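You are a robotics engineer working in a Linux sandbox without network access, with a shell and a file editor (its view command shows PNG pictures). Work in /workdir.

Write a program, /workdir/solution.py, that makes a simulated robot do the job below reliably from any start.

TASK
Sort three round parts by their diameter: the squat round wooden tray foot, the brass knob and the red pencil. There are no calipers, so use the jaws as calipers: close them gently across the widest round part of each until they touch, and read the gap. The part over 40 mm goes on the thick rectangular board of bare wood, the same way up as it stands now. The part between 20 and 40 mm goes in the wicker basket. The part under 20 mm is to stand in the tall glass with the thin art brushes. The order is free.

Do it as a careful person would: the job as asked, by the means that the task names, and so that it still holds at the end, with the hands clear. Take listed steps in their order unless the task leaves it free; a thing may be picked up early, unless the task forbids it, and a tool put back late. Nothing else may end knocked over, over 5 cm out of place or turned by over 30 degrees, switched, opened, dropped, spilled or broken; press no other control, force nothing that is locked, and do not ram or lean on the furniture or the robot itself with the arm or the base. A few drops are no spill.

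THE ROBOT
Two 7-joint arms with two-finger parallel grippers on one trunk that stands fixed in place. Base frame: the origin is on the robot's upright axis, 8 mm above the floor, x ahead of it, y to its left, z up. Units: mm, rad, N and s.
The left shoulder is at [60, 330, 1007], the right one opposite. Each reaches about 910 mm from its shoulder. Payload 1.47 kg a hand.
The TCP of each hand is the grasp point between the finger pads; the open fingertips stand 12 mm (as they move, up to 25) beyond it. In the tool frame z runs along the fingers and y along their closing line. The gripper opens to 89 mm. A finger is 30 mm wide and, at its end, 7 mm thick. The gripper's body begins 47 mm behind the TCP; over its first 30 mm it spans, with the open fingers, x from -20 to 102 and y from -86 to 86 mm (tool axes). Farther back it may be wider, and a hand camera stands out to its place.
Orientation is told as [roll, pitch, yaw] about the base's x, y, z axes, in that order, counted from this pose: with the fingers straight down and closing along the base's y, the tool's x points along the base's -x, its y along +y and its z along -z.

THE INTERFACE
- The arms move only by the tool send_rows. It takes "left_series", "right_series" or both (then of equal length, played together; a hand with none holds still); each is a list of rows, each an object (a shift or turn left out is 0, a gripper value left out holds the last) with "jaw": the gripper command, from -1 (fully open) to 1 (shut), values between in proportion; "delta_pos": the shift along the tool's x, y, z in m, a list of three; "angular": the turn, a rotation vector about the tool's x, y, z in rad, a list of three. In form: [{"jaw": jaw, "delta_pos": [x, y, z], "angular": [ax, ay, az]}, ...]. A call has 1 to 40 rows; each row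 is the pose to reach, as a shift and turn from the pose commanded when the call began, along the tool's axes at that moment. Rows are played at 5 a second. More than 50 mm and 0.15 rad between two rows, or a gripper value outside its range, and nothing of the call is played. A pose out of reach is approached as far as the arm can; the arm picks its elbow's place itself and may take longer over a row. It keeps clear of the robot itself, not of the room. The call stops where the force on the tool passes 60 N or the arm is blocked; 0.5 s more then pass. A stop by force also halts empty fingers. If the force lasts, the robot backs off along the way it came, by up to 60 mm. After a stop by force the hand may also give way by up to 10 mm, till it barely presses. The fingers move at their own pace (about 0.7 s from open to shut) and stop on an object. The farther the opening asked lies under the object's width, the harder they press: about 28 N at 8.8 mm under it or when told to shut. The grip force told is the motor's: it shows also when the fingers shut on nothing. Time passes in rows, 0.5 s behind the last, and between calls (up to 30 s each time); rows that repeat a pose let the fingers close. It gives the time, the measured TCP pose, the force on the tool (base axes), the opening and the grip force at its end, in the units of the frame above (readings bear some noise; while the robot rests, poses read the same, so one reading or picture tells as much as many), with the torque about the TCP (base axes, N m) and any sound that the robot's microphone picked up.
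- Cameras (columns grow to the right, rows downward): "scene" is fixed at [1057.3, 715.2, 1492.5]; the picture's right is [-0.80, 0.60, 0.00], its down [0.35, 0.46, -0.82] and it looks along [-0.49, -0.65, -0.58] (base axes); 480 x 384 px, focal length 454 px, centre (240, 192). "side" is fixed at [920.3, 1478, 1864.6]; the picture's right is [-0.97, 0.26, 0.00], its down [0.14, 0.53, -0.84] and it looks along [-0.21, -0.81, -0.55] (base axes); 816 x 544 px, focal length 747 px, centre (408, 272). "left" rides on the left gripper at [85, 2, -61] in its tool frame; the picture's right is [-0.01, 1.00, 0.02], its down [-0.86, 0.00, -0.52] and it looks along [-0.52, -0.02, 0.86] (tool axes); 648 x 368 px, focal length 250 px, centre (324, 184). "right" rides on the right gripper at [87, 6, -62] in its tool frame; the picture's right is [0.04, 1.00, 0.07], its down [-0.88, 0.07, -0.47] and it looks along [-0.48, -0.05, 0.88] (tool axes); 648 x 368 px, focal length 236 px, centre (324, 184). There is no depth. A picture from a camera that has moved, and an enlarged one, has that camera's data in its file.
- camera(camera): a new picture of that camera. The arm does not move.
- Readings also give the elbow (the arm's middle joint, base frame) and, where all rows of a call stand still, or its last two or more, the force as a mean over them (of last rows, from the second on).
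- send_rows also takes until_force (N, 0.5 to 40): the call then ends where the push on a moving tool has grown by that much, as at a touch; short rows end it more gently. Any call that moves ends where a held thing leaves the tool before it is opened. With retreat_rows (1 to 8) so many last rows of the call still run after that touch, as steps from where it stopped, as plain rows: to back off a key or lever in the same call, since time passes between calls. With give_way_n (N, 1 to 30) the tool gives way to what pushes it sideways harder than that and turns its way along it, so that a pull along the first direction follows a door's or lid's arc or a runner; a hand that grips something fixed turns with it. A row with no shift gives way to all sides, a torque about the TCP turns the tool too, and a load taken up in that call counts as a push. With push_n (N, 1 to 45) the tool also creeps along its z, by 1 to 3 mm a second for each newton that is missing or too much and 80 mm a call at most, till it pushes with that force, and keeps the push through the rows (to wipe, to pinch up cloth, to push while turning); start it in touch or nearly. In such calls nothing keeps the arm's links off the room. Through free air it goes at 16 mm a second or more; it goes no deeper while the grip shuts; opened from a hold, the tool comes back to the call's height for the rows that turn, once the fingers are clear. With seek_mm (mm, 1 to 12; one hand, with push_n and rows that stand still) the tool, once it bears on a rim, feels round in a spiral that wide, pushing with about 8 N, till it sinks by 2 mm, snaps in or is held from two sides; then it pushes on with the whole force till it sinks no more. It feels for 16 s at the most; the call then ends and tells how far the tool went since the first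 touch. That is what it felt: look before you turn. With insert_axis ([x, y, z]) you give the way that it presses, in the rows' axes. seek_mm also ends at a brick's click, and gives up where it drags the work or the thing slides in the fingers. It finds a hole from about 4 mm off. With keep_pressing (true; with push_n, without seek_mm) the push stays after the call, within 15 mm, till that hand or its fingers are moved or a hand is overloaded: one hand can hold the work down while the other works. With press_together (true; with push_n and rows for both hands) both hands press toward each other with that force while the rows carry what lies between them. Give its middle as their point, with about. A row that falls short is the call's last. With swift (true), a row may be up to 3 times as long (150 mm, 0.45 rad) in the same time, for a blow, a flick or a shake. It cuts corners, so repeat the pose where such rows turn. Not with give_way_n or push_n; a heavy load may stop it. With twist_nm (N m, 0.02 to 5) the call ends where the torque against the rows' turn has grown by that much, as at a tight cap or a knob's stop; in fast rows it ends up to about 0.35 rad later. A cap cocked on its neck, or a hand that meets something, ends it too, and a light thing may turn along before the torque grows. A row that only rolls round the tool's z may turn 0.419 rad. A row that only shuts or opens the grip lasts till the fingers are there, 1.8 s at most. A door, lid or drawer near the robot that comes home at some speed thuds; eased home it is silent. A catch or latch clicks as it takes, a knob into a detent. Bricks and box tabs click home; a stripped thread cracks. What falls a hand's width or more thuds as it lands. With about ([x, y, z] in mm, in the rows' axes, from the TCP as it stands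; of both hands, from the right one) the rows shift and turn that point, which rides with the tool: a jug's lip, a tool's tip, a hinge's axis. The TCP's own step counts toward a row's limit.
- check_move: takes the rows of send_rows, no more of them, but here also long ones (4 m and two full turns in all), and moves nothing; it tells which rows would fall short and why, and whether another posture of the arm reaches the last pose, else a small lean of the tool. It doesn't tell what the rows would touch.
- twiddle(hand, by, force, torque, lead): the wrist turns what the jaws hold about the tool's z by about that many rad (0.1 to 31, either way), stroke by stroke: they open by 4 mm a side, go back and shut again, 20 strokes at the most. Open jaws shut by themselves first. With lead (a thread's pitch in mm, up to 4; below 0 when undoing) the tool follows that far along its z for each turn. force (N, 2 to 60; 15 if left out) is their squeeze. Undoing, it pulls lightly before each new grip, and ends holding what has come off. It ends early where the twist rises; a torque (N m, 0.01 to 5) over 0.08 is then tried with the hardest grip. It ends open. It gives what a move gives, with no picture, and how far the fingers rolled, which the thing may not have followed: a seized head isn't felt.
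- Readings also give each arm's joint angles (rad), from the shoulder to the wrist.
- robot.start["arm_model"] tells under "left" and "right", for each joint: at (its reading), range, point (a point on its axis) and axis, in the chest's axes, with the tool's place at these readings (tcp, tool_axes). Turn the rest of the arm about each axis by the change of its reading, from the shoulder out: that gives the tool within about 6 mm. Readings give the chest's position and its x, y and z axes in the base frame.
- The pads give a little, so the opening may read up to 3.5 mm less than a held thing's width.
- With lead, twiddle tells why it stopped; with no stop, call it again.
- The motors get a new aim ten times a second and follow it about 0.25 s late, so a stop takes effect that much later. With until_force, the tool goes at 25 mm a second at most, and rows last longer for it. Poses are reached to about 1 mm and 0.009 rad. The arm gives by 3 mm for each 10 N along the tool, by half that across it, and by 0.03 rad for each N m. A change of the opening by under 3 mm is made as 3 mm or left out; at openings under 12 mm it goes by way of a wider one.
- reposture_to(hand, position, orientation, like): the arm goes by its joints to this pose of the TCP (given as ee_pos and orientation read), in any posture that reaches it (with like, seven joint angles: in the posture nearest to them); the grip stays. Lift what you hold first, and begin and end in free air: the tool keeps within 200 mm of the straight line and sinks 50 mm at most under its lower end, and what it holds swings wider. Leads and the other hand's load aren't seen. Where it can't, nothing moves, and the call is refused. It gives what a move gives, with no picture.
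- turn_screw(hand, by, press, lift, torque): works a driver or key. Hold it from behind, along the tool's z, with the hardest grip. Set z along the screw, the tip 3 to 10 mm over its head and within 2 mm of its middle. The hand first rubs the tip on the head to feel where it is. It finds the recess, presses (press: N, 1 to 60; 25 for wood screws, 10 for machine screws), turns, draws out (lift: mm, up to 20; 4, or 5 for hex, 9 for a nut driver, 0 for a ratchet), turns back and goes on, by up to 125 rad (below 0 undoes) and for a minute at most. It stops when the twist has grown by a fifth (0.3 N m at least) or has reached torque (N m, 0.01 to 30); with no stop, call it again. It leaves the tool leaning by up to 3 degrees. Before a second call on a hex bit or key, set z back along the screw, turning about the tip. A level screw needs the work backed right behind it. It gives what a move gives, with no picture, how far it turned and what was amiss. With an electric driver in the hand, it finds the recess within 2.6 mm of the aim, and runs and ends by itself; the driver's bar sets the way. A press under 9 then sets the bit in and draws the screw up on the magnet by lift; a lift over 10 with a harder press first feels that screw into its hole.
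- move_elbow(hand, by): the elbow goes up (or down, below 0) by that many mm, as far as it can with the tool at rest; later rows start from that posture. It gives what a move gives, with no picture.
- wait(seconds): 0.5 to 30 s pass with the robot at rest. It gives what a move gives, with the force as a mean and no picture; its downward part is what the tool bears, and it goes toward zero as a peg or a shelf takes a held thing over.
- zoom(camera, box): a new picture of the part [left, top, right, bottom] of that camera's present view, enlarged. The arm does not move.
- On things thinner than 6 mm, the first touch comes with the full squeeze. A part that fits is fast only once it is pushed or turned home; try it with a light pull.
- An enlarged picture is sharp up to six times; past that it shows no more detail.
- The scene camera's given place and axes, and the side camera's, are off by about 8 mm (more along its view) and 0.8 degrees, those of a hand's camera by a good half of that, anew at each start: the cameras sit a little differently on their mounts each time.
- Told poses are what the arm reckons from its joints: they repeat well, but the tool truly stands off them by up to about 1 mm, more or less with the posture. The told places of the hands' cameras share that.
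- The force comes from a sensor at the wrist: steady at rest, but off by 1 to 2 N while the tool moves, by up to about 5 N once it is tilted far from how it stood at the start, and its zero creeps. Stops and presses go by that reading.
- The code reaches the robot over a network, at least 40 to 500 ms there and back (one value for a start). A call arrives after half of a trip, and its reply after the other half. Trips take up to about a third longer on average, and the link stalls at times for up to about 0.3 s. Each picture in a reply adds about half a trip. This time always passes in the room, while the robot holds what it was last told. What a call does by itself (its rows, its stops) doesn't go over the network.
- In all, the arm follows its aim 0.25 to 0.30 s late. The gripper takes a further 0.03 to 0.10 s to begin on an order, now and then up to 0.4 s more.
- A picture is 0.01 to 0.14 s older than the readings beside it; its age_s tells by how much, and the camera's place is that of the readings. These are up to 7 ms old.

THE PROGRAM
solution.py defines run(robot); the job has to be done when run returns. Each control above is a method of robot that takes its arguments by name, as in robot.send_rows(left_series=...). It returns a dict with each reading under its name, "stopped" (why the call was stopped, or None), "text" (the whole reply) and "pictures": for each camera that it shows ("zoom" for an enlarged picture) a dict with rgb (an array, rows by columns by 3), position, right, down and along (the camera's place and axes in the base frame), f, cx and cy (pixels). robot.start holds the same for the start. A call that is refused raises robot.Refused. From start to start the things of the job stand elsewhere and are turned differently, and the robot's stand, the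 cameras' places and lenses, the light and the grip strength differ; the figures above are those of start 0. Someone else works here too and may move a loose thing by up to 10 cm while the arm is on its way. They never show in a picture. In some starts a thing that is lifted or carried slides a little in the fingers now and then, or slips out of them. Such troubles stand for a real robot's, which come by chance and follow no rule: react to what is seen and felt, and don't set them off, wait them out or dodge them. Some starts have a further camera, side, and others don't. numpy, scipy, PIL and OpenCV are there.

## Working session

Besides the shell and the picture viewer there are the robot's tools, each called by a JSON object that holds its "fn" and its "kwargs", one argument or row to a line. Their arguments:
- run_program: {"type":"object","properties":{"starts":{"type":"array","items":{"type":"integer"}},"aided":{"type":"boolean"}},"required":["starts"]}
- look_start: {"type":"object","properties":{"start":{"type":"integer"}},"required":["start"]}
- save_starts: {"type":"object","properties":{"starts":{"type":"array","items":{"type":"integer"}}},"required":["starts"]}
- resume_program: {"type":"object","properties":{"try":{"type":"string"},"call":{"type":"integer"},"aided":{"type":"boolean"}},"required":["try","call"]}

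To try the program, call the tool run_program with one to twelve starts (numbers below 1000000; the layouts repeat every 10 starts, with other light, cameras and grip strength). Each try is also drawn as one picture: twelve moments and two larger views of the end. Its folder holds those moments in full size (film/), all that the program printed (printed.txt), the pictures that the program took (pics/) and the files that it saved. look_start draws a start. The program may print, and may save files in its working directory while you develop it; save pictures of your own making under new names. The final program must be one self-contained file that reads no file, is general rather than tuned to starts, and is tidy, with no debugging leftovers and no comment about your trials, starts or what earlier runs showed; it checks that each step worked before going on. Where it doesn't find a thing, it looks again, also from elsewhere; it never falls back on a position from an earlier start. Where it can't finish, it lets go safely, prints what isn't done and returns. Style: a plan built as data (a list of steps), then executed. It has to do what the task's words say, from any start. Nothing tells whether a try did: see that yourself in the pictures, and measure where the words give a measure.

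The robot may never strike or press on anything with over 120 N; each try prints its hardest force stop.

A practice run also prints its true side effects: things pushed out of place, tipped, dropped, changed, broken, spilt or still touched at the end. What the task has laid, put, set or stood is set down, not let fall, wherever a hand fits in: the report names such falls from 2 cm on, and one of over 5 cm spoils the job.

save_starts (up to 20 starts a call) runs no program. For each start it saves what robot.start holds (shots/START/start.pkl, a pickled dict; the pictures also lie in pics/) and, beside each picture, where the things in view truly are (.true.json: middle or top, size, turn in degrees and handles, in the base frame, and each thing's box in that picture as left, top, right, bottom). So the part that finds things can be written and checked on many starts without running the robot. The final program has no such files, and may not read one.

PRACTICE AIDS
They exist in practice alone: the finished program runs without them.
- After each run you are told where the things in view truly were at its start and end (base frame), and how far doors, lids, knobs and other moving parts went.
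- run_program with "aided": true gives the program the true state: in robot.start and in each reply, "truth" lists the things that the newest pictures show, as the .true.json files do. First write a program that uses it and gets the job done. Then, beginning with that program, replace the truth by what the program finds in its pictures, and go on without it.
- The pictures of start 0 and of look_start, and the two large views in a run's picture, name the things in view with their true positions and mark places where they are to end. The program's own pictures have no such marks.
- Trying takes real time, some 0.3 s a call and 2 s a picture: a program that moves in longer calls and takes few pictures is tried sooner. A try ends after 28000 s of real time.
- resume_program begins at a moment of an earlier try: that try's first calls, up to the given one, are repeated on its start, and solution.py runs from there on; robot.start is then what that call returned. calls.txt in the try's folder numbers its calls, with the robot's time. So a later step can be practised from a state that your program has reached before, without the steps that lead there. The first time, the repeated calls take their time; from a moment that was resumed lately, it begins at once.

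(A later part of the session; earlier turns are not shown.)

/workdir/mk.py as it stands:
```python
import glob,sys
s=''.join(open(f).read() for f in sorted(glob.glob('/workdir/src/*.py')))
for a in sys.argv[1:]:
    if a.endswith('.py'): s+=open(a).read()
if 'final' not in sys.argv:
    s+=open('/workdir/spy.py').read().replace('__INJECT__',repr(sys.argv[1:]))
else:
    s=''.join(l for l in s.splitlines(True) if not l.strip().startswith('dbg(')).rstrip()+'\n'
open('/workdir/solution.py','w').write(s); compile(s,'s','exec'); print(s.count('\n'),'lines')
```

{"fn": "run_program", "kwargs": {
  "starts": [50,52,53,54,56,57,58,59],
  "aided": true
}}

```text
start 50: the program ran to its end; ended at 165 s after 57 calls; force stops 0; side effects: none; picture: runs/019_start50/film.png
truly, at the start (base frame, mm): wooden tray foot middle [629.0, 223.0, 795.0], turned -133.0 degrees; sample board middle [802.0, 234.0, 791.0], turned -86.0 degrees; spare drawer knob middle [560.0, 122.0, 796.0], turned -33.0 degrees; wicker basket middle [708.0, -203.0, 830.0], turned -176.0 degrees; pencil middle [547.0, 388.0, 786.0], turned 94.0 degrees; tall glass middle [669.0, 144.0, 853.0], turned -107.0 degrees; art brush middle [669.0, 124.0, 902.0], turned -89.0 degrees; art brush middle [680.0, 127.0, 902.0], turned -57.0 degrees; art brush middle [686.0, 152.0, 900.0], turned -13.0 degrees; art brush middle [690.0, 140.0, 902.0], turned -10.0 degrees
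truly, at the end (base frame, mm): wooden tray foot middle [629.0, 223.0, 795.0], turned -133.0 degrees; sample board middle [802.0, 234.0, 791.0], turned -86.0 degrees; spare drawer knob middle [557.0, 208.0, 796.0], turned -29.0 degrees; wicker basket middle [708.0, -203.0, 830.0], turned -176.0 degrees; pencil middle [657.0, 185.0, 786.0], turned -149.0 degrees; tall glass middle [669.0, 144.0, 853.0], turned -107.0 degrees; ink pad middle [830.0, 513.0, 790.0], turned -62.0 degrees
TIGHT knob (array([708., -29., 782.]), False, -12, {'basket': 20})
setup the knob did not come up with the hand
TIGHT pencil (array([657., 185., 782.]), False, 60, {'board': 13, 'glass': 12, 'foot': 26})
:
  File "solution.py", line 1644, in run
    _run(Spy())
    ~~~~^^^^^^^
  File "solution.py", line 1562, in run
    job.withdraw(n); job.survey(n); T = sc.things
    ~~~~~~~~~~~~^^^
  File "solution.py", line 1596, in g
    return f(self, *a)
  File "solution.py", line 1471, in withdraw
    self.travel(way)
    ~~~~~~~~~~~^^^^^
  File "solution.py", line 1324, in travel
    raise Failure(f"the {self.hand} hand did not get to its pose")
<run_path>.Failure: the left hand did not get to its pose

start 52: the program ran to its end; ended at 600 s after 240 calls; force stops 0; side effects: none; picture: runs/019_start52/film.png
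truly, at the start (base frame, mm): wooden tray foot middle [516.0, -83.0, 804.0], turned -105.0 degrees; sample board middle [762.0, 69.0, 800.0], turned -94.0 degrees; spare drawer knob middle [523.0, 74.0, 805.0], turned -40.0 degrees; wicker basket middle [580.0, -378.0, 838.0], turned -82.0 degrees; pencil middle [725.0, 226.0, 795.0], turned -1.0 degrees; tall glass middle [642.0, 107.0, 871.0], turned -68.0 degrees; art brush middle [651.0, 126.0, 924.0], turned 26.0 degrees; art brush middle [656.0, 90.0, 926.0], turned -50.0 degrees; art brush middle [662.0, 119.0, 926.0], turned 30.0 degrees; art brush middle [664.0, 100.0, 926.0], turned -18.0 degrees
truly, at the end (base frame, mm): wooden tray foot middle [761.0, 70.0, 822.0], turned -48.0 degrees; sample board middle [762.0, 69.0, 800.0], turned -94.0 degrees; spare drawer knob middle [581.0, -379.0, 812.0], turned 124.0 degrees; wicker basket middle [580.0, -378.0, 838.0], turned -82.0 degrees; pencil middle [625.0, 119.0, 898.0], turned -72.0 degrees; tall glass middle [642.0, 107.0, 871.0], turned -68.0 degrees
TIGHT knob (array([ 544., -224.,  792.]), True, -12, {'basket': 2})
TIGHT pencil None
All three parts are sorted.

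start 53: the program ran to its end; ended at 559 s after 248 calls; force stops 0; side effects: none; picture: runs/019_start53/film.png
truly, at the start (base frame, mm): wooden tray foot middle [558.0, 94.0, 797.0], turned 29.0 degrees; sample board middle [780.0, 102.0, 793.0], turned -89.0 degrees; spare drawer knob middle [642.0, 29.0, 798.0], turned -165.0 degrees; wicker basket middle [677.0, -346.0, 827.0], turned 87.0 degrees; pencil middle [539.0, 326.0, 788.0], turned 109.0 degrees; tall glass middle [659.0, 145.0, 860.0], turned -43.0 degrees; art brush middle [659.0, 165.0, 910.0], turned 51.0 degrees; art brush middle [672.0, 163.0, 912.0], turned 55.0 degrees
truly, at the end (base frame, mm): wooden tray foot middle [763.0, 93.0, 815.0], turned 36.0 degrees; sample board middle [780.0, 102.0, 793.0], turned -89.0 degrees; spare drawer knob middle [678.0, -346.0, 805.0], turned 120.0 degrees; wicker basket middle [677.0, -346.0, 827.0], turned 87.0 degrees; pencil middle [645.0, 134.0, 885.0], turned -119.0 degrees; tall glass middle [659.0, 145.0, 860.0], turned -43.0 degrees
TIGHT knob (array([ 656., -185.,  785.]), False, 22, {'basket': 5})
TIGHT pencil None
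'gauge': the jaws met nothing
All three parts are sorted.

start 54: the program ran to its end; ended at 815 s after 325 calls; force stops 0; side effects: none; picture: runs/019_start54/film.png
truly, at the start (base frame, mm): wooden tray foot middle [543.0, 33.0, 809.0], turned 151.0 degrees; sample board middle [768.0, 221.0, 805.0], turned -84.0 degrees; spare drawer knob middle [570.0, 199.0, 809.0], turned 160.0 degrees; wicker basket middle [695.0, -365.0, 842.0], turned -48.0 degrees; pencil middle [566.0, 325.0, 800.0], turned -14.0 degrees; tall glass middle [652.0, -47.0, 871.0], turned -180.0 degrees; art brush middle [632.0, -54.0, 923.0], turned -161.0 degrees; art brush middle [638.0, -64.0, 923.0], turned -130.0 degrees; art brush middle [655.0, -69.0, 923.0], turned -83.0 degrees; art brush middle [666.0, -62.0, 921.0], turned -86.0 degrees
truly, at the end (base frame, mm): wooden tray foot middle [768.0, 220.0, 827.0], turned 158.0 degrees; sample board middle [768.0, 221.0, 805.0], turned -84.0 degrees; spare drawer knob middle [693.0, -367.0, 816.0], turned -3.0 degrees; wicker basket middle [697.0, -365.0, 842.0], turned -48.0 degrees; pencil middle [658.0, -47.0, 892.0], turned 141.0 degrees; tall glass middle [652.0, -47.0, 871.0], turned -180.0 degrees; ink pad middle [796.0, 454.0, 804.0], turned -126.0 degrees
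TIGHT knob (array([ 615., -250.,  795.]), True, -24, {'basket': -11})
TIGHT pencil (array([ 657., -101.,  795.]), False, 50, {'glass': 19})
'gauge': the jaws met nothing
'approach': no hand has a clear way to bring the knob to the basket
All three parts are sorted.

start 56: the program ran to its end; ended at 543 s after 238 calls; force stops 0; side effects: none; picture: runs/019_start56/film.png
truly, at the start (base frame, mm): wooden tray foot middle [595.0, 184.0, 800.0], turned 168.0 degrees; sample board middle [828.0, 89.0, 796.0], turned -96.0 degrees; spare drawer knob middle [676.0, 88.0, 800.0], turned 67.0 degrees; wicker basket middle [642.0, -465.0, 836.0], turned 2.0 degrees; pencil middle [758.0, 355.0, 791.0], turned -168.0 degrees; tall glass middle [577.0, 56.0, 865.0], turned -96.0 degrees; art brush middle [581.0, 34.0, 918.0], turned -78.0 degrees; art brush middle [592.0, 39.0, 918.0], turned -46.0 degrees; art brush middle [600.0, 56.0, 918.0], turned 2.0 degrees; art brush middle [593.0, 68.0, 916.0], turned -2.0 degrees
truly, at the end (base frame, mm): wooden tray foot middle [829.0, 89.0, 818.0], turned 162.0 degrees; sample board middle [828.0, 89.0, 796.0], turned -96.0 degrees; spare drawer knob middle [642.0, -465.0, 808.0], turned 82.0 degrees; wicker basket middle [642.0, -465.0, 836.0], turned 2.0 degrees; pencil middle [577.0, 65.0, 887.0], turned 30.0 degrees; tall glass middle [577.0, 56.0, 865.0], turned -96.0 degrees
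TIGHT knob (array([ 575., -324.,  788.]), True, 52, {'basket': -17})
TIGHT pencil None
All three parts are sorted.

start 57: the program ran to its end; ended at 86 s after 28 calls; force stops 0; side effects: none; picture: runs/019_start57/film.png
truly, at the start (base frame, mm): wooden tray foot middle [615.0, 125.0, 793.0], turned -170.0 degrees; sample board middle [761.0, 177.0, 789.0], turned -89.0 degrees; spare drawer knob middle [524.0, 196.0, 795.0], turned -98.0 degrees; wicker basket middle [672.0, -302.0, 823.0], turned -174.0 degrees; pencil middle [659.0, 300.0, 784.0], turned 82.0 degrees; tall glass middle [651.0, -8.0, 857.0], turned 74.0 degrees; art brush middle [633.0, -17.0, 907.0], turned 168.0 degrees; art brush middle [629.0, -4.0, 909.0], turned 171.0 degrees; art brush middle [639.0, 11.0, 909.0], turned 124.0 degrees; art brush middle [651.0, 14.0, 909.0], turned 93.0 degrees
truly, at the end (base frame, mm): wooden tray foot middle [615.0, 125.0, 793.0], turned -170.0 degrees; sample board middle [761.0, 177.0, 789.0], turned -89.0 degrees; spare drawer knob middle [555.0, 134.0, 795.0], turned -107.0 degrees; wicker basket middle [672.0, -302.0, 823.0], turned -174.0 degrees; pencil middle [659.0, 300.0, 784.0], turned 82.0 degrees; tall glass middle [651.0, -8.0, 857.0], turned 74.0 degrees
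TIGHT knob (array([ 638., -119.,  780.]), True, 60, {'basket': 11})
setup stopped in row 7 (left hand): the held thing left the tool
:
  File "solution.py", line 1644, in run
    _run(Spy())
    ~~~~^^^^^^^
  File "solution.py", line 1562, in run
    job.withdraw(n); job.survey(n); T = sc.things
    ~~~~~~~~~~~~^^^
  File "solution.py", line 1596, in g
    return f(self, *a)
  File "solution.py", line 1471, in withdraw
    self.travel(way)
    ~~~~~~~~~~~^^^^^
  File "solution.py", line 1324, in travel
    raise Failure(f"the {self.hand} hand did not get to its pose")
<run_path>.Failure: the left hand did not get to its pose

start 58: the program ran to its end; ended at 478 s after 202 calls; force stops 0; side effects: none; picture: runs/019_start58/film.png
truly, at the start (base frame, mm): wooden tray foot middle [656.0, 49.0, 796.0], turned 103.0 degrees; sample board middle [795.0, 235.0, 792.0], turned 83.0 degrees; spare drawer knob middle [569.0, 182.0, 796.0], turned -57.0 degrees; wicker basket middle [727.0, -367.0, 827.0], turned 91.0 degrees; pencil middle [615.0, 253.0, 787.0], turned -11.0 degrees; tall glass middle [579.0, -40.0, 863.0], turned 70.0 degrees; art brush middle [567.0, -20.0, 918.0], turned 121.0 degrees; art brush middle [580.0, -17.0, 919.0], turned 89.0 degrees; art brush middle [556.0, -35.0, 918.0], turned 168.0 degrees; art brush middle [560.0, -48.0, 917.0], turned 164.0 degrees
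truly, at the end (base frame, mm): wooden tray foot middle [792.0, 234.0, 814.0], turned 126.0 degrees; sample board middle [795.0, 235.0, 792.0], turned 83.0 degrees; spare drawer knob middle [729.0, -367.0, 803.0], turned -131.0 degrees; wicker basket middle [727.0, -367.0, 827.0], turned 91.0 degrees; pencil middle [590.0, -56.0, 890.0], turned 117.0 degrees; tall glass middle [579.0, -40.0, 863.0], turned 70.0 degrees
TIGHT knob (array([ 674., -207.,  784.]), True, 22, {'basket': 0})
TIGHT pencil None
All three parts are sorted.

start 59: the program ran to its end; ended at 454 s after 209 calls; force stops 0; side effects: none; picture: runs/019_start59/film.png
truly, at the start (base frame, mm): wooden tray foot middle [736.0, 50.0, 798.0], turned -84.0 degrees; sample board middle [838.0, 36.0, 794.0], turned -97.0 degrees; spare drawer knob middle [669.0, 143.0, 799.0], turned -151.0 degrees; wicker basket middle [634.0, -461.0, 830.0], turned -21.0 degrees; pencil middle [688.0, 265.0, 789.0], turned 0.0 degrees; tall glass middle [692.0, -97.0, 865.0], turned -161.0 degrees; art brush middle [674.0, -110.0, 920.0], turned -143.0 degrees
truly, at the end (base frame, mm): wooden tray foot middle [836.0, 37.0, 816.0], turned -104.0 degrees; sample board middle [838.0, 36.0, 794.0], turned -97.0 degrees; spare drawer knob middle [635.0, -460.0, 806.0], turned 164.0 degrees; wicker basket middle [634.0, -461.0, 830.0], turned -21.0 degrees; pencil middle [677.0, -98.0, 890.0], turned 50.0 degrees; tall glass middle [692.0, -97.0, 865.0], turned -161.0 degrees
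TIGHT knob (array([ 638., -305.,  785.]), True, 42, {'basket': -3})
setup the knob did not come up with the hand
TIGHT pencil None
All three parts are sorted.
```

```bash
cd /workdir && ls src && wc -l src/*.py && tail -25 runs/019_start50/log.txt | cut -c1-400; echo; tail -25 runs/019_start57/log.txt | cut -c1-400
```

```text
a_head.py
b_view.py
c_cal.py
d_find.py
e_scene.py
f_robot.py
g_plan.py
h_job.py
  107 src/a_head.py
   56 src/b_view.py
   91 src/c_cal.py
  382 src/d_find.py
  118 src/e_scene.py
  174 src/f_robot.py
  316 src/g_plan.py
  289 src/h_job.py
 1533 total
STEP lift pencil
    51 send l 3 t140 [541.8 460.8 807.5] F [-0.2  0.2 -0.2] w 7.2 g 28.1 q [-1.1  0.8  0.6  1.7  0.5  1.3 -2.3] 
    52 send l 5 t141 [541.5 460.8 842.5] F [-0.3  0.2 -0.6] w 7.2 g 27.4 q [-1.1  0.8  0.6  1.7  0.5  1.4 -2.3] 
    53 send l 20 t148 [595.6 147.  887.6] F [0.4 0.2 0. ] w 6.7 g 28.3 q [ 0.4  0.8  0.4  1.8  1.5 -1.2 -0.7] 
    54 send l 32 t155 [594.2 146.5 807.4] F [0.4 0.1 0.2] w 6.7 g 27.4 q [ 0.5  1.   0.4  1.8  1.4 -1.2 -0.6] stopped in row 32 (left hand): the force on the tool changed by as much as was asked; the commanded pose now lies on the row's line, as far along as the tool got
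    55 send l 2 t156 [594.2 146.5 807.6] F [0.4 0.1 0.4] w 16.8 g 0.0 q [ 0.5  1.   0.4  1.8  1.4 -1.2 -0.6] 
STEP withdraw pencil
    56 send l 23 t162 [ 589.6  156.9 1092.1] F [ 0.3  0.1 -0.2] w 16.8 g 0.1 q [ 0.4  0.5  0.5  1.5  1.8 -1.3 -1.3] 
    57 send l 14 t165 [ 598.5  513.9 1167. ] F [-0.1  0.4  0. ] w 16.8 g 0.0 q [-0.7  0.8  1.6  0.6  2.  -1.6 -3.1] 
:
  File "solution.py", line 1644, in run
    _run(Spy())
    ~~~~^^^^^^^
  File "solution.py", line 1562, in run
    job.withdraw(n); job.survey(n); T = sc.things
    ~~~~~~~~~~~~^^^
  File "solution.py", line 1596, in g
    return f(self, *a)
  File "solution.py", line 1471, in withdraw
    self.travel(way)
    ~~~~~~~~~~~^^^^^
  File "solution.py", line 1324, in travel
    raise Failure(f"the {self.hand} hand did not get to its pose")
<run_path>.Failure: the left hand did not get to its pose


    23 send l 2 t68 [522.9 197.3 807.3] F [ 1.2 -1.1 -1.2] w 52.8 g 0.1 q [-1.4 -0.8  1.9  2.6  2.9  0.7 -2.2] 
STEP lift knob
    24 send l 3 t70 [523.  197.3 807.4] F [ 1.3 -1.1 -1. ] w 31.4 g 27.7 q [-1.4 -0.8  1.9  2.6  2.9  0.7 -2.2] 
    25 send l 5 t72 [522.9 197.4 842.7] F [ 1.2 -1.1 -1.9] w 31.4 g 27.7 q [-1.3 -0.8  1.7  2.6  2.8  0.7 -2.1] 
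    26 send l 16 t74 [562.4  73.3 842.4] F [ 1.4 -0.8 -1.3] w 0.0 g 22.6 q [-1.3 -1.   1.9  2.2  2.9  0.4 -1.9] stopped in row 7 (left hand): the held thing left the tool; the commanded pose is now the measured one
setup stopped in row 7 (left hand): the held thing left the tool; the commanded pose is now the measured one
STEP withdraw knob
    27 send l 21 t79 [ 562.5   73.  1102.7] F [ 1.1 -0.8 -1.3] w 0.0 g 22.9 q [-0.9 -0.1  1.5  1.9  2.3 -0.4 -2. ] 
    28 send l 17 t86 [ 594.6  509.7 1159.7] F [ 1.1 -0.4 -1.1] w 0.0 g 22.7 q [ 2.3 -1.  -1.2  0.8  1.8 -1.6 -3.1] 
:
  File "solution.py", line 1644, in run
    _run(Spy())
    ~~~~^^^^^^^
  File "solution.py", line 1562, in run
    job.withdraw(n); job.survey(n); T = sc.things
    ~~~~~~~~~~~~^^^
  File "solution.py", line 1596, in g
    return f(self, *a)
  File "solution.py", line 1471, in withdraw
    self.travel(way)
    ~~~~~~~~~~~^^^^^
  File "solution.py", line 1324, in travel
    raise Failure(f"the {self.hand} hand did not get to its pose")
<run_path>.Failure: the left hand did not get to its pose
```

```bash
cd /workdir && python mk.py final && cat solution.py | head -700
```

```text
1531 lines
"""Sort three round parts by their diameter, with the jaws as calipers.

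The hand cameras survey the bench, refine their own mounts and find the things by their shapes.
Each part is then gauged between the jaws and carried to the place that the reading calls for.
Lengths are in mm, angles in rad, and places in the base frame unless noted otherwise.
"""
import itertools
from collections.abc import Callable
from dataclasses import dataclass, field, replace

import cv2
import numpy as np
from scipy import ndimage, optimize, spatial
from scipy.spatial.transform import Rotation

HANDS = ("left", "right")
SIDE = {"left": 1, "right": -1}
OTHER = {"left": "right", "right": "left"}
UP = np.array([0.0, 0.0, 1.0])
FINGERS_DOWN = np.diag([-1.0, 1.0, -1.0])
FULL_OPENING = 88.7


class Failure(Exception):
    """A step did not work out."""


# ---------------------------------------------------------------- geometry

def norm(v):
    return np.linalg.norm(v, axis=-1)


def unit(v):
    v = np.asarray(v, float)
    return v / np.maximum(norm(v), 1e-9)[..., None]


def heading(angle):
    """Level unit vector, or vectors, at this angle about the upright."""
    return np.stack([np.cos(angle), np.sin(angle), np.zeros_like(angle)], -1)


def bearing(v):
    return np.arctan2(v[..., 1], v[..., 0])


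def wrap(angle):
    return (angle + np.pi) % (2 * np.pi) - np.pi


def turn(rotvec):
    return Rotation.from_rotvec(rotvec).as_matrix()


def tool_axes(azimuth, tilt):
    """Jaws level, the camera on the azimuth's side, the fingers leaning that way by tilt."""
    x = np.cos(tilt) * heading(azimuth) + np.sin(tilt) * UP
    z = np.sin(tilt) * heading(azimuth) - np.cos(tilt) * UP
    return np.c_[x, np.cross(z, x), z]


@dataclass
class Pose:
    pos: np.ndarray
    axes: np.ndarray

    def to_base(self, points):
        return self.pos + np.asarray(points) @ self.axes.T

    def to_local(self, points):
        return (np.asarray(points) - self.pos) @ self.axes

    def shifted(self, by):
        return Pose(self.pos + by, self.axes)

    def at_height(self, z):
        return Pose(np.r_[self.pos[:2], z], self.axes)

    def turn_to(self, other):
        return Rotation.from_matrix(self.axes.T @ other.axes).as_rotvec()

    def steps_to(self, other, shift, angle):
        """Evenly spaced poses up to the other one, at most shift and angle apart."""
        way, swing = other.pos - self.pos, self.turn_to(other)
        count = int(np.ceil(max(norm(way) / shift, norm(swing) / angle, 1e-6)))
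        shares = np.arange(1, count + 1) / count
        return [Pose(self.pos + share * way, self.axes @ turned)
                for share, turned in zip(shares, turn(shares[:, None] * swing))]


def fingertip(opening):
    """How far the fingertips stand beyond the TCP; they swing on links 55 mm long."""
    return np.sqrt(55.0 ** 2 - (opening / 2 - 8.9) ** 2) - 30.0


def finger_boxes(opening):
    """Pads, their backs, knuckles and outer links as (x, y, z) ranges in the tool frame."""
    half, tip = opening / 2, fingertip(opening)
    one = [((-16, 16), (half, half + 7), (tip - 41, tip)),
           ((-8, 8), (half + 7, half + 13), (tip - 41, tip - 7)),
           ((-13, 13), (min(half + 4, 20), half + 19), (-47, tip - 41)),
           ((-6, 6), (half + 19, half + 36), (tip - 72, tip - 50)),
           ((-6, 6), (half + 36, 56 + 0.69 * half), (tip - 90, tip - 59))]
    return one + [(x, (-y[1], -y[0]), z) for x, y, z in one]


# ---------------------------------------------------------------- pictures

@dataclass
class Grid:
    """Square cells on a level plane; rows run along x, columns along y."""
    low: np.ndarray
    high: np.ndarray
    step: float

    @classmethod
    def around(cls, centre, reach, step):
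        return cls(centre[:2] - reach, centre[:2] + reach, step)

    def points(self, z):
        x, y = np.meshgrid(*(np.arange(a, b, self.step) for a, b in zip(self.low, self.high)), indexing="ij")
        return np.dstack([x, y, np.full_like(x, z, float)]).astype(np.float32)

    def place(self, cells, z):
        xy = self.low + np.asarray(cells, float) * self.step
        return np.concatenate([xy, np.full_like(xy[..., :1], z)], -1)


class View:
    """A picture from a hand's camera, with the camera's place."""

    def __init__(self, picture, hand, tool, opening, mount=np.zeros(6)):
        self.hand, self.tool, self.rgb, self.f = hand, tool, picture["rgb"], picture["f"]
        self.centre = np.array([picture["cx"], picture["cy"]]) - 0.5
        self.told = Pose(np.array(picture["position"]), np.c_[picture["right"], picture["down"], picture["along"]])
        self.correct(mount)
        self.tone = cv2.GaussianBlur(np.log(self.rgb.astype(np.float32) + 16), (0, 0), 0.6)
        clear = np.ones(self.rgb.shape[:2], np.uint8)
        for box in finger_boxes(opening)[:3] + finger_boxes(opening)[5:8]:
            corners = tool.to_base(list(itertools.product(*(np.array(box) + (-4, 4)))))
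            cv2.fillConvexPoly(clear, cv2.convexHull(self.project(corners).astype(np.int32)), 0)
        self.clear = clear

    def correct(self, mount):
        """Shift and turn the told camera place by the error of its mount."""
        self.eye = Pose(self.told.to_base(mount[:3]), self.told.axes @ turn(mount[3:]))

    def project(self, points):
        local = self.eye.to_local(points)
        return self.centre + self.f * local[..., :2] / np.maximum(local[..., 2:], 1.0)

    def rays(self, pixels):
        flat = (np.asarray(pixels) - self.centre) / self.f
        return unit(np.concatenate([flat, np.ones_like(flat[..., :1])], -1) @ self.eye.axes.T)

    def sample(self, points):
        """Logarithmic colours at a 2-D array of points, and which of the points are in sight."""
        pixels = self.project(points).astype(np.float32)
        return (cv2.remap(self.tone, pixels, None, cv2.INTER_LINEAR, borderMode=cv2.BORDER_REPLICATE),
                cv2.remap(self.clear, pixels, None, cv2.INTER_NEAREST) > 0)


# ---------------------------------------------------------------- camera mounts and bench height

WORKSPACE = Grid(np.array([380.0, -760.0]), np.array([1060.0, 700.0]), 1.6)
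USUAL_BENCH = 800.0


def blur(image, cells):
    return cv2.GaussianBlur(image.astype(np.float32), (0, 0), cells)


def disc(cells):
    return cv2.getStructuringElement(cv2.MORPH_ELLIPSE, (2 * cells + 1,) * 2)


def shrink(mask, cells):
    return cv2.erode(mask.astype(np.uint8), disc(cells)) > 0


def grow(mask, cells):
    return cv2.dilate(mask.astype(np.uint8), disc(cells)) > 0


def texture(view, points, cells, noise):
    """Brightness at the points with its local contrast evened out, and which points are in sight."""
    tone, seen = view.sample(points)
    grey = tone.mean(2) - blur(tone.mean(2), cells)
    return seen * grey / (np.sqrt(blur(grey * grey, cells + 2)) + noise), seen


def features(view):
    flat, seen = texture(view, WORKSPACE.points(USUAL_BENCH), 10, 0.02)
    image = np.clip(128 + 50 * flat, 0, 255).astype(np.uint8)
    sift = cv2.SIFT_create(1500, contrastThreshold=0.02, enable_precise_upscale=True)
    spots = list({s.pt: s for s in sift.detect(image, shrink(seen, 4).astype(np.uint8))}.values())
    for spot in spots:
        spot.angle = 0
    spots, codes = sift.compute(image, spots)
    return view.project(WORKSPACE.place(np.reshape([s.pt[::-1] for s in spots], (-1, 2)), USUAL_BENCH)), codes


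def cross_rays(a, b, pixels_a, pixels_b):
    """By how many pixels the rays of two views miss each other, and where they come nearest."""
    ray_a, ray_b, base = a.rays(pixels_a), b.rays(pixels_b), b.eye.pos - a.eye.pos
    normal = np.cross(ray_a, ray_b)
    depth = (np.cross(base, ray_b) * normal).sum(1) / np.maximum((normal ** 2).sum(1), 1e-12)
    miss = a.f * (normal @ base) / np.hypot(norm(np.cross(base, ray_a)), norm(np.cross(base, ray_b)))
    return miss, a.eye.pos + depth[:, None] * ray_a


def calibrate(views):
    """Correct the views so that the rays to matched features meet; gives each mount's error."""
    pairs = []
    found = [(view, *features(view)) for view in views]
    for (a, pixels_a, codes_a), (b, pixels_b, codes_b) in itertools.combinations(found, 2):
        if min(len(pixels_a), len(pixels_b)) < 2:
            continue
        matches = cv2.BFMatcher().knnMatch(codes_a, codes_b, 2)
        index = np.array([(best.queryIdx, best.trainIdx) for best, second in matches
                          if best.distance < 0.75 * second.distance], int).reshape(-1, 2)
        index = index[abs(cross_rays(a, b, pixels_a[index[:, 0]], pixels_b[index[:, 1]])[0]) < 12]
        pairs.append((a, b, pixels_a[index[:, 0]], pixels_b[index[:, 1]]))

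    def mounts(x):
        return dict(zip(HANDS, x.reshape(2, 6) * [4, 4, 9, 0.008, 0.008, 0.008]))

    def misses(x):
        for view in views:
            view.correct(mounts(x)[view.hand])
        return np.concatenate([cross_rays(*pair)[0] for pair in pairs] + [0.1 * x])

    x = np.zeros(12)
    for scale in (2, 0.5, 0.3):
        x = optimize.least_squares(misses, x, loss="cauchy", f_scale=scale).x
    if (abs(misses(x)) < 0.4).sum() < 100:
        raise Failure("the hand cameras show too little to check their mounts")
    return mounts(x)


def bench_height(views):
    """The height at which the views, laid flat, agree over the largest area."""
    def agreement(z, step):
        points = replace(WORKSPACE, step=step).points(z)
        flats = [texture(view, points, 2, 0.002) for view in views]
        count = sum(seen.astype(int) for _, seen in flats)
        products = sum(flat for flat, _ in flats) ** 2 - sum(flat ** 2 for flat, _ in flats)
        return (products / np.maximum(count * (count - 1), 12)).mean()

    rough = max(USUAL_BENCH + np.arange(-70, 71, 7), key=lambda z: agreement(z, 6))
    return float(max(rough + np.arange(-9, 7), key=lambda z: agreement(z, 3)))


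# ---------------------------------------------------------------- finding the things

@dataclass
class Thing:
    """What is known of a thing; pos lies under its middle, on what it rests on."""
    name: str
    pos: np.ndarray
    radius: float
    height: float
    length: float = 0.0
    yaw: float = 0.0
    pitch: float = 0.0
    score: float = 0.0

    @property
    def axis(self):
        return np.cos(self.pitch) * heading(self.yaw) + np.sin(self.pitch) * UP

    @property
    def top(self):
        return self.pos + self.height * UP


FERRULE_SHARE, POINT_SHARE = 0.142, 0.078  # of a pencil's length, at either end of its red shaft
AROUND = heading(np.linspace(0, 2 * np.pi, 48, endpoint=False))


def outline(thing, view):
    """Points round the thing's outline in this view, in order."""
    if thing.name in ("foot", "knob"):
        rounding = 0.5 * thing.radius
        middle = thing.top - rounding * UP
        ray = unit(middle - view.eye.pos)
        normals = unit(AROUND - np.outer(AROUND @ ray, ray))
        return middle + rounding * normals + (thing.radius - rounding) * unit(normals * [1, 1, 0])
    if thing.name == "board":
        corners = np.array([(1, 1), (-1, 1), (-1, -1), (1, -1), (1, 1)]) * (thing.length / 2, thing.radius)
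        edge = np.vstack([np.linspace(a, b, 18, endpoint=False) for a, b in itertools.pairwise(corners)])
        return thing.top + edge @ [thing.axis, np.cross(UP, thing.axis)]
    count = 160 if thing.name == "basket" else 72
    return thing.top + thing.radius * heading(np.linspace(0, 2 * np.pi, count, endpoint=False))


def steepness(view, points):
    """Weight of a view for these points: views from straight above count the most."""
    return unit(view.eye.pos - points)[..., 2] ** 2


def outline_evidence(thing, view, faint):
    """How plainly the outline shows at each of its points, from -1 to 1, and which are in sight."""
    points = outline(thing, view)
    rays = points - view.eye.pos
    along = unit(np.roll(points, -1, 0) - np.roll(points, 1, 0))
    out = unit(np.cross(rays, along))
    if thing.name == "basket":
        tone, seen = view.sample(points + np.array([-12, -8, -4, 4, 8, 12])[:, None, None] * out)
        step = tone[3:].mean(0) - tone[:3].mean(0)
        strength = 2 * step[:, 1] - step[:, 0]
        return strength / (abs(strength) + 2 * faint), seen.all(0)
    pixel = (rays @ view.eye.axes[:, 2:]) / view.f
    if thing.name == "glass":
        reach = 1.2 + 1.6 * pixel
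        tone, seen = view.sample(np.array([points + reach * out, points - reach * out, points]))
        strength = (tone[:2] - tone[2]).mean(2).min(0)
        return strength / (abs(strength) + faint), seen.all(0)
    tone, seen = view.sample(points + 1.3 * pixel * np.array([out, -out, 3 * out, -3 * out, along, -along]))
    step = tone[0] - tone[1]
    across = np.maximum(1.5 * norm(step) - 0.5 * ((tone[2] - tone[3]) * unit(step)).sum(1), 0)
    lengthwise = norm(tone[4] - tone[5])
    return (across - lengthwise) / (across + lengthwise + faint), seen.all(0)


def outline_score(thing, views, faint=0.06):
    """Mean evidence over the part of the outline in sight; less where little of it is."""
    evidence, seen = np.array([outline_evidence(thing, view, faint) for view in views]).swapaxes(0, 1)
    weights = np.array([steepness(view, thing.top) for view in views])
    return weights @ (evidence * seen).mean(1) / max(weights @ seen.mean(1), 0.35 * weights.sum())


def refine(thing, views, shift=2.0, **steps):
    """Fit the thing's place, and the measures named in steps, to its outline in the views."""
    def changed(x):
        measures = {name: getattr(thing, name) + step * by for (name, step), by in zip(steps.items(), x[2:])}
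        return replace(thing, pos=thing.pos + shift * np.r_[x[:2], 0], **measures)

    start = np.vstack([np.zeros(2 + len(steps)), np.eye(2 + len(steps))])
    fit = optimize.minimize(lambda x: -outline_score(changed(x), views, 0.25), start[0], method="Nelder-Mead",
                            options={"initial_simplex": start, "xatol": 0.05, "fatol": 1e-3, "maxfev": 250})
    return replace(changed(fit.x), score=outline_score(changed(fit.x), views))


def edge_field(views, grid, z):
    """Edges that the views agree on at this height, as (cos, sin) of twice their normal's angle."""
    points = grid.points(z)
    total, weight = 0.0, 0.0
    for view in views:
        tone, seen = view.sample(points)
        dx, dy = cv2.Sobel(tone, -1, 0, 1, scale=0.25), cv2.Sobel(tone, -1, 1, 0, scale=0.25)
        xx, yy, xy = (np.einsum("ijk,ijk->ij", a, b) for a, b in ((dx, dx), (dy, dy), (dx, dy)))
        share = seen * cv2.resize(steepness(view, points[::8, ::8]), seen.shape[::-1]).astype(np.float32)
        total += np.array([xx - yy, 2 * xy]) * (share / (xx + yy + 0.06 ** 2))
        weight += share
    return total / np.maximum(weight, 0.2 * len(views))


def match_outline(edges, offsets, angles):
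    """Mean agreement of a (cos, sin) field with the angles along an outline, put at every cell."""
    half = int(abs(offsets).max()) + 2
    kernels = np.zeros((2, 2 * half + 1, 2 * half + 1), np.float32)
< truncated lines 365-414 >
...hing, views, height=2) for thing in best_matches(grid, options, 4))
    return plainest((t for t in found if face(t, views)[0] < 0.14), 0.3)


def yellow_spots(views, grid, z):
    """Spots of the knob's size that are yellower than all that is round them."""
    yellow = blur(flat_map(views, grid.points(z + 15)) @ [-0.5, 1.5, -1], 2)
    middle = cv2.filter2D(np.nan_to_num(yellow, nan=-1), -1, disc(8) / disc(8).sum())
    around = cv2.dilate(np.nan_to_num(yellow, nan=1), disc(15) - np.pad(disc(13), 2))
    return best_matches(grid, [(Thing("knob", z * UP, 16, 26), middle - around)], 3)


def find_knob(views, grid, z):
    """Glossy and yellow: with a round head where it stands, a mere spot where it has tumbled."""
    def brass(things):
        return (t for t in things if 11 < t.radius < 20 and (face(t, views) > (0.1, 0.22)).all())

    edges = edge_field(views, grid, z + 20)
    options = ((Thing("knob", z * UP, r, 27), match_ring(edges, r / grid.step)) for r in (13, 14.5, 16, 17.5))
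    found = (refine(thing, views, radius=1, height=2) for thing in best_matches(grid, options, 5))
    if standing := plainest(brass(found), 0.3):
        return standing
    spots = yellow_spots(views, grid, z)
    return plainest(spots, 0.16) or plainest(brass(spots), 0.07)


def find_board(views, grid, z):
    grid = replace(grid, step=3.0)
    edges = np.array([blur(e, 0.8) for e in edge_field(views, grid, z + 18)])

    def option(yaw, scale):
        thing = Thing("board", z * UP, 60 * scale, 18, 200 * scale, yaw)
        edge = outline(thing, None)
        along = np.roll(edge, -1, 0) - edge
        return thing, match_outline(edges, (edge + along / 2) / grid.step, 2 * bearing(along) + np.pi)

    def wooden(thing):
        tone = flat_map(views, np.linspace(thing.top, outline(thing, None), 12)[5:-1])
        tone = tone[np.isfinite(tone[..., 0])]
        return len(tone) > 0 and np.median(tone[:, 0]) > np.log(100) and np.median(tone[:, 0] - tone[:, 2]) > 0.12

    options = itertools.starmap(option, itertools.product(np.radians(np.arange(0, 180, 3)), (0.93, 1, 1.07)))
    found = (refine(thing, views, radius=2, length=4, yaw=0.02, height=2)
             for thing in best_matches(grid, options, 3) if wooden(thing))
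    return plainest((t for t in found if 10 < t.height < 30), 0.4)


def find_glass(views, grid, z):
    grid = replace(grid, step=2.0)

    def options():
        for height in range(128, 181, 4):
            edges = edge_field(views, grid, z + height)
            for radius in (0.195 * height, 0.208 * height, 0.22 * height):
                yield Thing("glass", z * UP, radius, height), match_ring(edges, radius / grid.step)

    found = (refine(thing, views, 1.0, radius=1, height=2) for thing in best_matches(grid, options(), 4))
    return plainest((t for t in found if 0.17 < t.radius / t.height < 0.25), 0.15)


def find_basket(views, grid, z):
    """A wide ring that is dark brown inside and lighter outside."""
    grid = replace(grid, step=4.0)

    def options():
        for height in (70, 82, 94):
            slopes, count = 0.0, 0
            for view in views:
                tone, seen = view.sample(grid.points(z + height))
                light = blur(2 * tone[..., 1] - tone[..., 0], 1.5)
                slope = np.array(np.gradient(light))
                slopes, count = slopes + seen * slope / (np.hypot(*slope) + 0.05), count + seen
            slopes = (slopes / np.maximum(count, 0.4 * len(views))).astype(np.float32)
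            for radius in range(115, 181, 5):
                yield Thing("basket", z * UP, radius, height), match_ring(slopes, radius / grid.step, 1)

    return plainest((refine(thing, views, 4, radius=4, height=6) for thing in best_matches(grid, options(), 2)), 0.5)


def redness(tone):
    return np.nan_to_num(tone[..., 0] - tone[..., 1]).astype(np.float32)


def slant_pencil(rough, views):
    """A pencil may lie propped on something: raise and slant its line until that is red in all the views."""
    side, shares, across = heading(rough.yaw + np.pi / 2), np.linspace(-1, 1, 30)[:, None], np.linspace(-3, 3, 15)
    ridge = (1 - across ** 2) * np.exp(-across ** 2 / 2)

    def line(x):
        return rough.pos + x[0] * side + x[1] * UP + shares * (55 * rough.axis + x[2] * side + x[3] * UP)

    def paleness(x):
        strips = (view.sample(line(x)[:, None] + 4 * across[:, None] * side) for view in views)
        return -sum(np.tanh(redness(tone) @ (ridge - ridge.mean())) @ seen.all(1) for tone, seen in strips)

    starts = (np.array([0, 4 + 1.6 * abs(rise), 0, rise]) + 3 * np.eye(5, 4, -1) for rise in (0, -10, 10, -22, 22))
    fits = (optimize.minimize(paleness, start[0], method="Nelder-Mead",
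                              options={"initial_simplex": start, "xatol": 0.2, "fatol": 0.1}) for start in starts)
    near, far = line(min(fits, key=lambda fit: fit.fun).x)[[0, -1]]
    x, y, z = (near + far) / 2
    if z < rough.pos[2] + rough.radius + 6:
        return rough
    return replace(rough, pos=np.array([x, y, rough.pos[2]]), height=z + rough.radius - rough.pos[2],
                   yaw=bearing(far - near), pitch=np.arcsin(unit(far - near)[2]))


def trace_pencil(rough, views):
    """Follow the red shaft to its ends. The axis of a newly found pencil is set to run from ferrule to point."""
    along, across = np.arange(-150.0, 150), np.arange(-10, 10.1, 0.5)
    centre, axis = rough.top - rough.radius * UP, rough.axis
    for _ in range(3):
        side = unit(np.cross(UP, axis))
        tone = flat_map(views, centre + along[:, None, None] * axis + across[:, None] * side)
        red = redness(tone)
        red = np.maximum(red - np.maximum(red[:, :4].mean(1), red[:, -4:].mean(1))[:, None], 0)
        profile = ndimage.uniform_filter1d(red, 7).max(1)
        gain = np.r_[0, np.cumsum(profile - 0.45 * np.median(profile[110:190]))]
        last = np.argmax(gain - np.minimum.accumulate(gain))
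        first = np.argmin(gain[:last + 1])
        if not 108 < last - first < 170:
            return replace(rough, score=0)
        weights = red[first:last] ** 2 + 1e-9
        slope, offset = np.polyfit(along[first:last], weights @ across / weights.sum(1), 1, w=profile[first:last])
        middle = along[first:last].mean()
        centre, axis = centre + middle * axis + (offset + slope * middle) * side, unit(axis + slope * side)
    warmth = np.pad(np.nan_to_num(tone[:, 18:23, 0] - tone[:, 18:23, 2], nan=0.25).mean(1), 10, "edge")
    if warmth[first + 2:first + 7].mean() > warmth[last + 13:last + 18].mean() and not rough.length:
        axis = -axis
    length = (last - first) / (1 - FERRULE_SHARE - POINT_SHARE)
    x, y, z = centre - axis * length * (FERRULE_SHARE - POINT_SHARE) / 2
    return replace(rough, pos=np.array([x, y, rough.pos[2]]), height=z + rough.radius - rough.pos[2], length=length,
                   yaw=bearing(axis), pitch=np.arcsin(axis[2]), score=np.percentile(profile[first:last], 25))


def find_pencil(views, grid, z):
    ridges = np.minimum(cv2.morphologyEx(redness(flat_map(views, grid.points(z + 5))), cv2.MORPH_TOPHAT, disc(5)), 0.35)
    offsets = np.dstack(np.mgrid[-40:41, -40:41]) * grid.step

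    def option(yaw):
        along, across = abs(offsets @ heading(yaw)[:2]), abs(offsets @ heading(yaw + np.pi / 2)[:2])
        core, flanks = (along < 58) & (across < 2.5), (along < 58) & (abs(across - 9) < 2)
        scores = cv2.filter2D(ridges, -1, core / core.sum() - flanks / flanks.sum())
        return Thing("pencil", z * UP, 4, 8, yaw=yaw), scores

    roughs = best_matches(grid, map(option, np.radians(np.arange(0, 180, 3))), 5)
    return plainest((trace_pencil(slant_pencil(rough, views), views) for rough in roughs if rough.score > 0.08), 0.23)


def find_brushes(views, glass):
    """Points along the brushes: the lines leaning on the glass's rim that look dark in nearly all views."""
    angles, leans = np.radians(np.arange(0, 360, 5)), np.array([0.06, 0.1, 0.14, 0.2])
    rest = glass.top + (glass.radius - 7) * heading(angles)
    slant = UP + leans[:, None, None] * heading(angles)
    points = (rest + slant * np.linspace(-0.35, 0.15, 16)[:, None, None, None] * glass.height).reshape(16, -1, 3)
    total, weight = 0.0, 1e-6
    for view in views:
        tone, seen = view.sample(points)
        if seen.mean() > 0.9:
            green = tone[..., 1]
            dark = np.clip((np.percentile(green, 75) - green - 0.1) / 0.4, 0, 1).mean(0)
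            total, weight = total + steepness(view, glass.top) * np.log(dark + 0.1), weight + steepness(view, glass.top)
    scores = (np.exp(total / weight) - np.full(points.shape[1], 0.1)).reshape(len(leans), -1)
    taken = scores.max(0) > 0.5 * scores.max()
    slant = slant[max(1, scores[:, taken].sum(1).argmax()), taken]
    return (rest[taken] + slant * np.linspace(-0.9, 0.6, 31)[:, None, None] * glass.height).reshape(-1, 3)


def red_in_glass(views, glass):
    """How much red shows through the glass, as a mean over the views."""
    across, up = np.arange(-1.6, 1.6, 0.03) * glass.radius, np.arange(0.1, 1, 0.02) * glass.height
    inside, total, count = abs(across) < glass.radius, 0.0, 1
    for view in views:
        side = unit(np.cross(UP, glass.pos - view.eye.pos))
        tone, seen = view.sample(glass.pos + up[:, None, None] * UP + across[:, None] * side)
        red = np.clip(redness(tone) - np.percentile(redness(tone), 30, axis=1)[:, None] - 0.1, 0, 0.3)
        total, count = total + red[seen & inside].sum(), count + (seen & inside).sum()
    return total / count


def shaft_runs_out(view, far, near):
    """Whether the view shows the pencil's red shaft as far out as it should between these two ends."""
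    line = near + np.outer(np.linspace(0.35, 0.84, 30), far - near)
    tone, seen = view.sample(line + np.array([-2, 0, 2])[:, None, None] * view.tool.axes[:, 1])
    red = redness(tone).max(0)[seen.all(0)]
    return red[-3:].max() > 0.55 * red.max()


def map_bench(views, grid, z):
    """The bench top's outline, and the cells on it whose colour departs from the top's smooth shading."""
    tone = blur(flat_map(views, grid.points(z + 10)), 0.7)
    smooth = shrink(norm(np.dstack(np.gradient(tone, axis=(0, 1)))) < 0.05, 2)
    tint = np.nan_to_num(tone) @ np.array([[1, -1, 0], [0, 1, -1], [0.06, 0.06, 0.06]]).T
    x, y = np.indices(smooth.shape) / max(smooth.shape)
    terms = np.dstack([x ** 0, x, y, x * x, x * y, y * y])
    labels, _ = ndimage.label(smooth)
    bare = labels == 1 + np.bincount(labels.ravel(), minlength=2)[1:].argmax()
    for count in (1, 3, 3, 6, 6):
        shading = terms[..., :count] @ np.linalg.lstsq(terms[bare][:, :count], tint[bare], rcond=None)[0]
        departure = norm(tint - shading)
        bare = smooth & (departure < max(0.045, np.median(departure[bare])))
    hull = cv2.convexHull(np.argwhere(grow(shrink(bare, 8), 11)).astype(np.int32))[:, 0]
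    inside = cv2.fillConvexPoly(np.zeros(bare.shape, np.uint8), hull[:, ::-1].copy(), 1)
    return grid.place(hull, z), grid.place(np.argwhere(grow(shrink(shrink(inside, 2) & ~bare, 7), 4)), z)


def sight_again(thing, view):
    """The thing as one close view shows it, or None if it is not about where it was."""
    if thing.name == "pencil":
        fresh = trace_pencil(thing, [view])
        hidden, lengthwise = abs(fresh.length - thing.length) / 2, heading(thing.yaw)  # glare may hide an end
        fresh.pos = fresh.pos - np.clip((fresh.pos - thing.pos) @ lengthwise, -hidden, hidden) * lengthwise
    elif thing.name in ("foot", "knob"):
        fits = (refine(replace(thing, pos=thing.pos + off), [view], radius=1) for off in 3 * AROUND[::16])
        fresh = max(fits, key=lambda fit: fit.score)
    else:
        fresh = refine(thing, [view], 3, radius=2, length=0.02 * thing.length, yaw=0.02)
    return fresh if fresh.score > 0.25 and norm(fresh.pos - thing.pos) < 12 else None


FINDERS = {"foot": find_foot, "knob": find_knob, "pencil": find_pencil,
           "board": find_board, "basket": find_basket, "glass": find_glass}


# ---------------------------------------------------------------- the bench and what is on it

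PARTS = ("foot", "knob", "pencil")
PLACES = ("board", "basket", "glass")


def ring(centre, radius, spacing):
    return centre + radius * heading(np.linspace(0, 2 * np.pi, int(2 * np.pi * radius / spacing) + 1, endpoint=False))


def surface(thing):
    """Points on the thing, close enough together to keep a hand off it."""
    if thing.name == "pencil" and thing.length:
        return thing.top + np.outer(np.linspace(-0.5, 0.5, 30) * thing.length, thing.axis)
    if thing.name == "board":
        return np.linspace(thing.top, outline(thing, None), 7).reshape(-1, 3)
    if thing.name == "basket":
        profile, spacing = [(0.55, 0.2), (0.68, 0.45), (0.8, 0.75), (0.87, 1.05), (0.94, 1.1), (1, 1.05), (1, 0.85)], 12
    elif thing.name == "glass":
        profile, spacing = [(0.93, 1.01), (1.04, 1.01)] + [(0.84 + 0.09 * h, h) for h in np.arange(0.1, 1, 0.06)], 5
    else:
        profile, spacing = [(1, 0.3), (1, 0.75), (0.6, 1), (0, 1)], 6
    return np.vstack([ring(thing.pos + h * thing.height * UP, r * thing.radius, spacing) for r, h in profile])


def floor_of(place):
    """The middle of the surface that things rest on there."""
    return place.pos + (1 if place.name == "board" else 0.09) * place.height * UP


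def level_distance(thing, points):
    """How far the points lie outside the thing's footprint; negative inside."""
    offset = (points - thing.pos) * [1, 1, 0]
    if not thing.length:
        return norm(offset) - thing.radius
    along, across = abs(offset @ thing.axis), abs(offset @ np.cross(UP, thing.axis))
    return np.maximum(along - thing.length / 2, across - thing.radius)


@dataclass
class Scene:
    z: float = USUAL_BENCH
    things: dict = field(default_factory=dict)
    border: np.ndarray = None
    clutter: np.ndarray = None
    brushes: np.ndarray = None
    red_of_brushes: float = np.inf

    def place_of(self, part):
        """The name of what the part rests on or in."""
        for name, share in (("board", 0), ("basket", 0.35), ("glass", 0)):
            if name in self.things and level_distance(self.things[name], part.pos) < -share * self.things[name].radius:
                return name
        return "bench"

    def search(self, name, views):
        """The thing as the views show it, or None; parts are also looked for on the board and in the basket."""
        find = FINDERS[name]
        if name in PLACES:
            return find(views, WORKSPACE, self.z)
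        found = {"bench": find(views, WORKSPACE, self.z)}
        for place in {"board", "basket"} & set(self.things):
            floor = floor_of(self.things[place])
            found[place] = find(views, Grid.around(floor, 120, WORKSPACE.step), floor[2])
        return plainest((part for place, part in found.items() if part and self.place_of(part) == place), 0)
```

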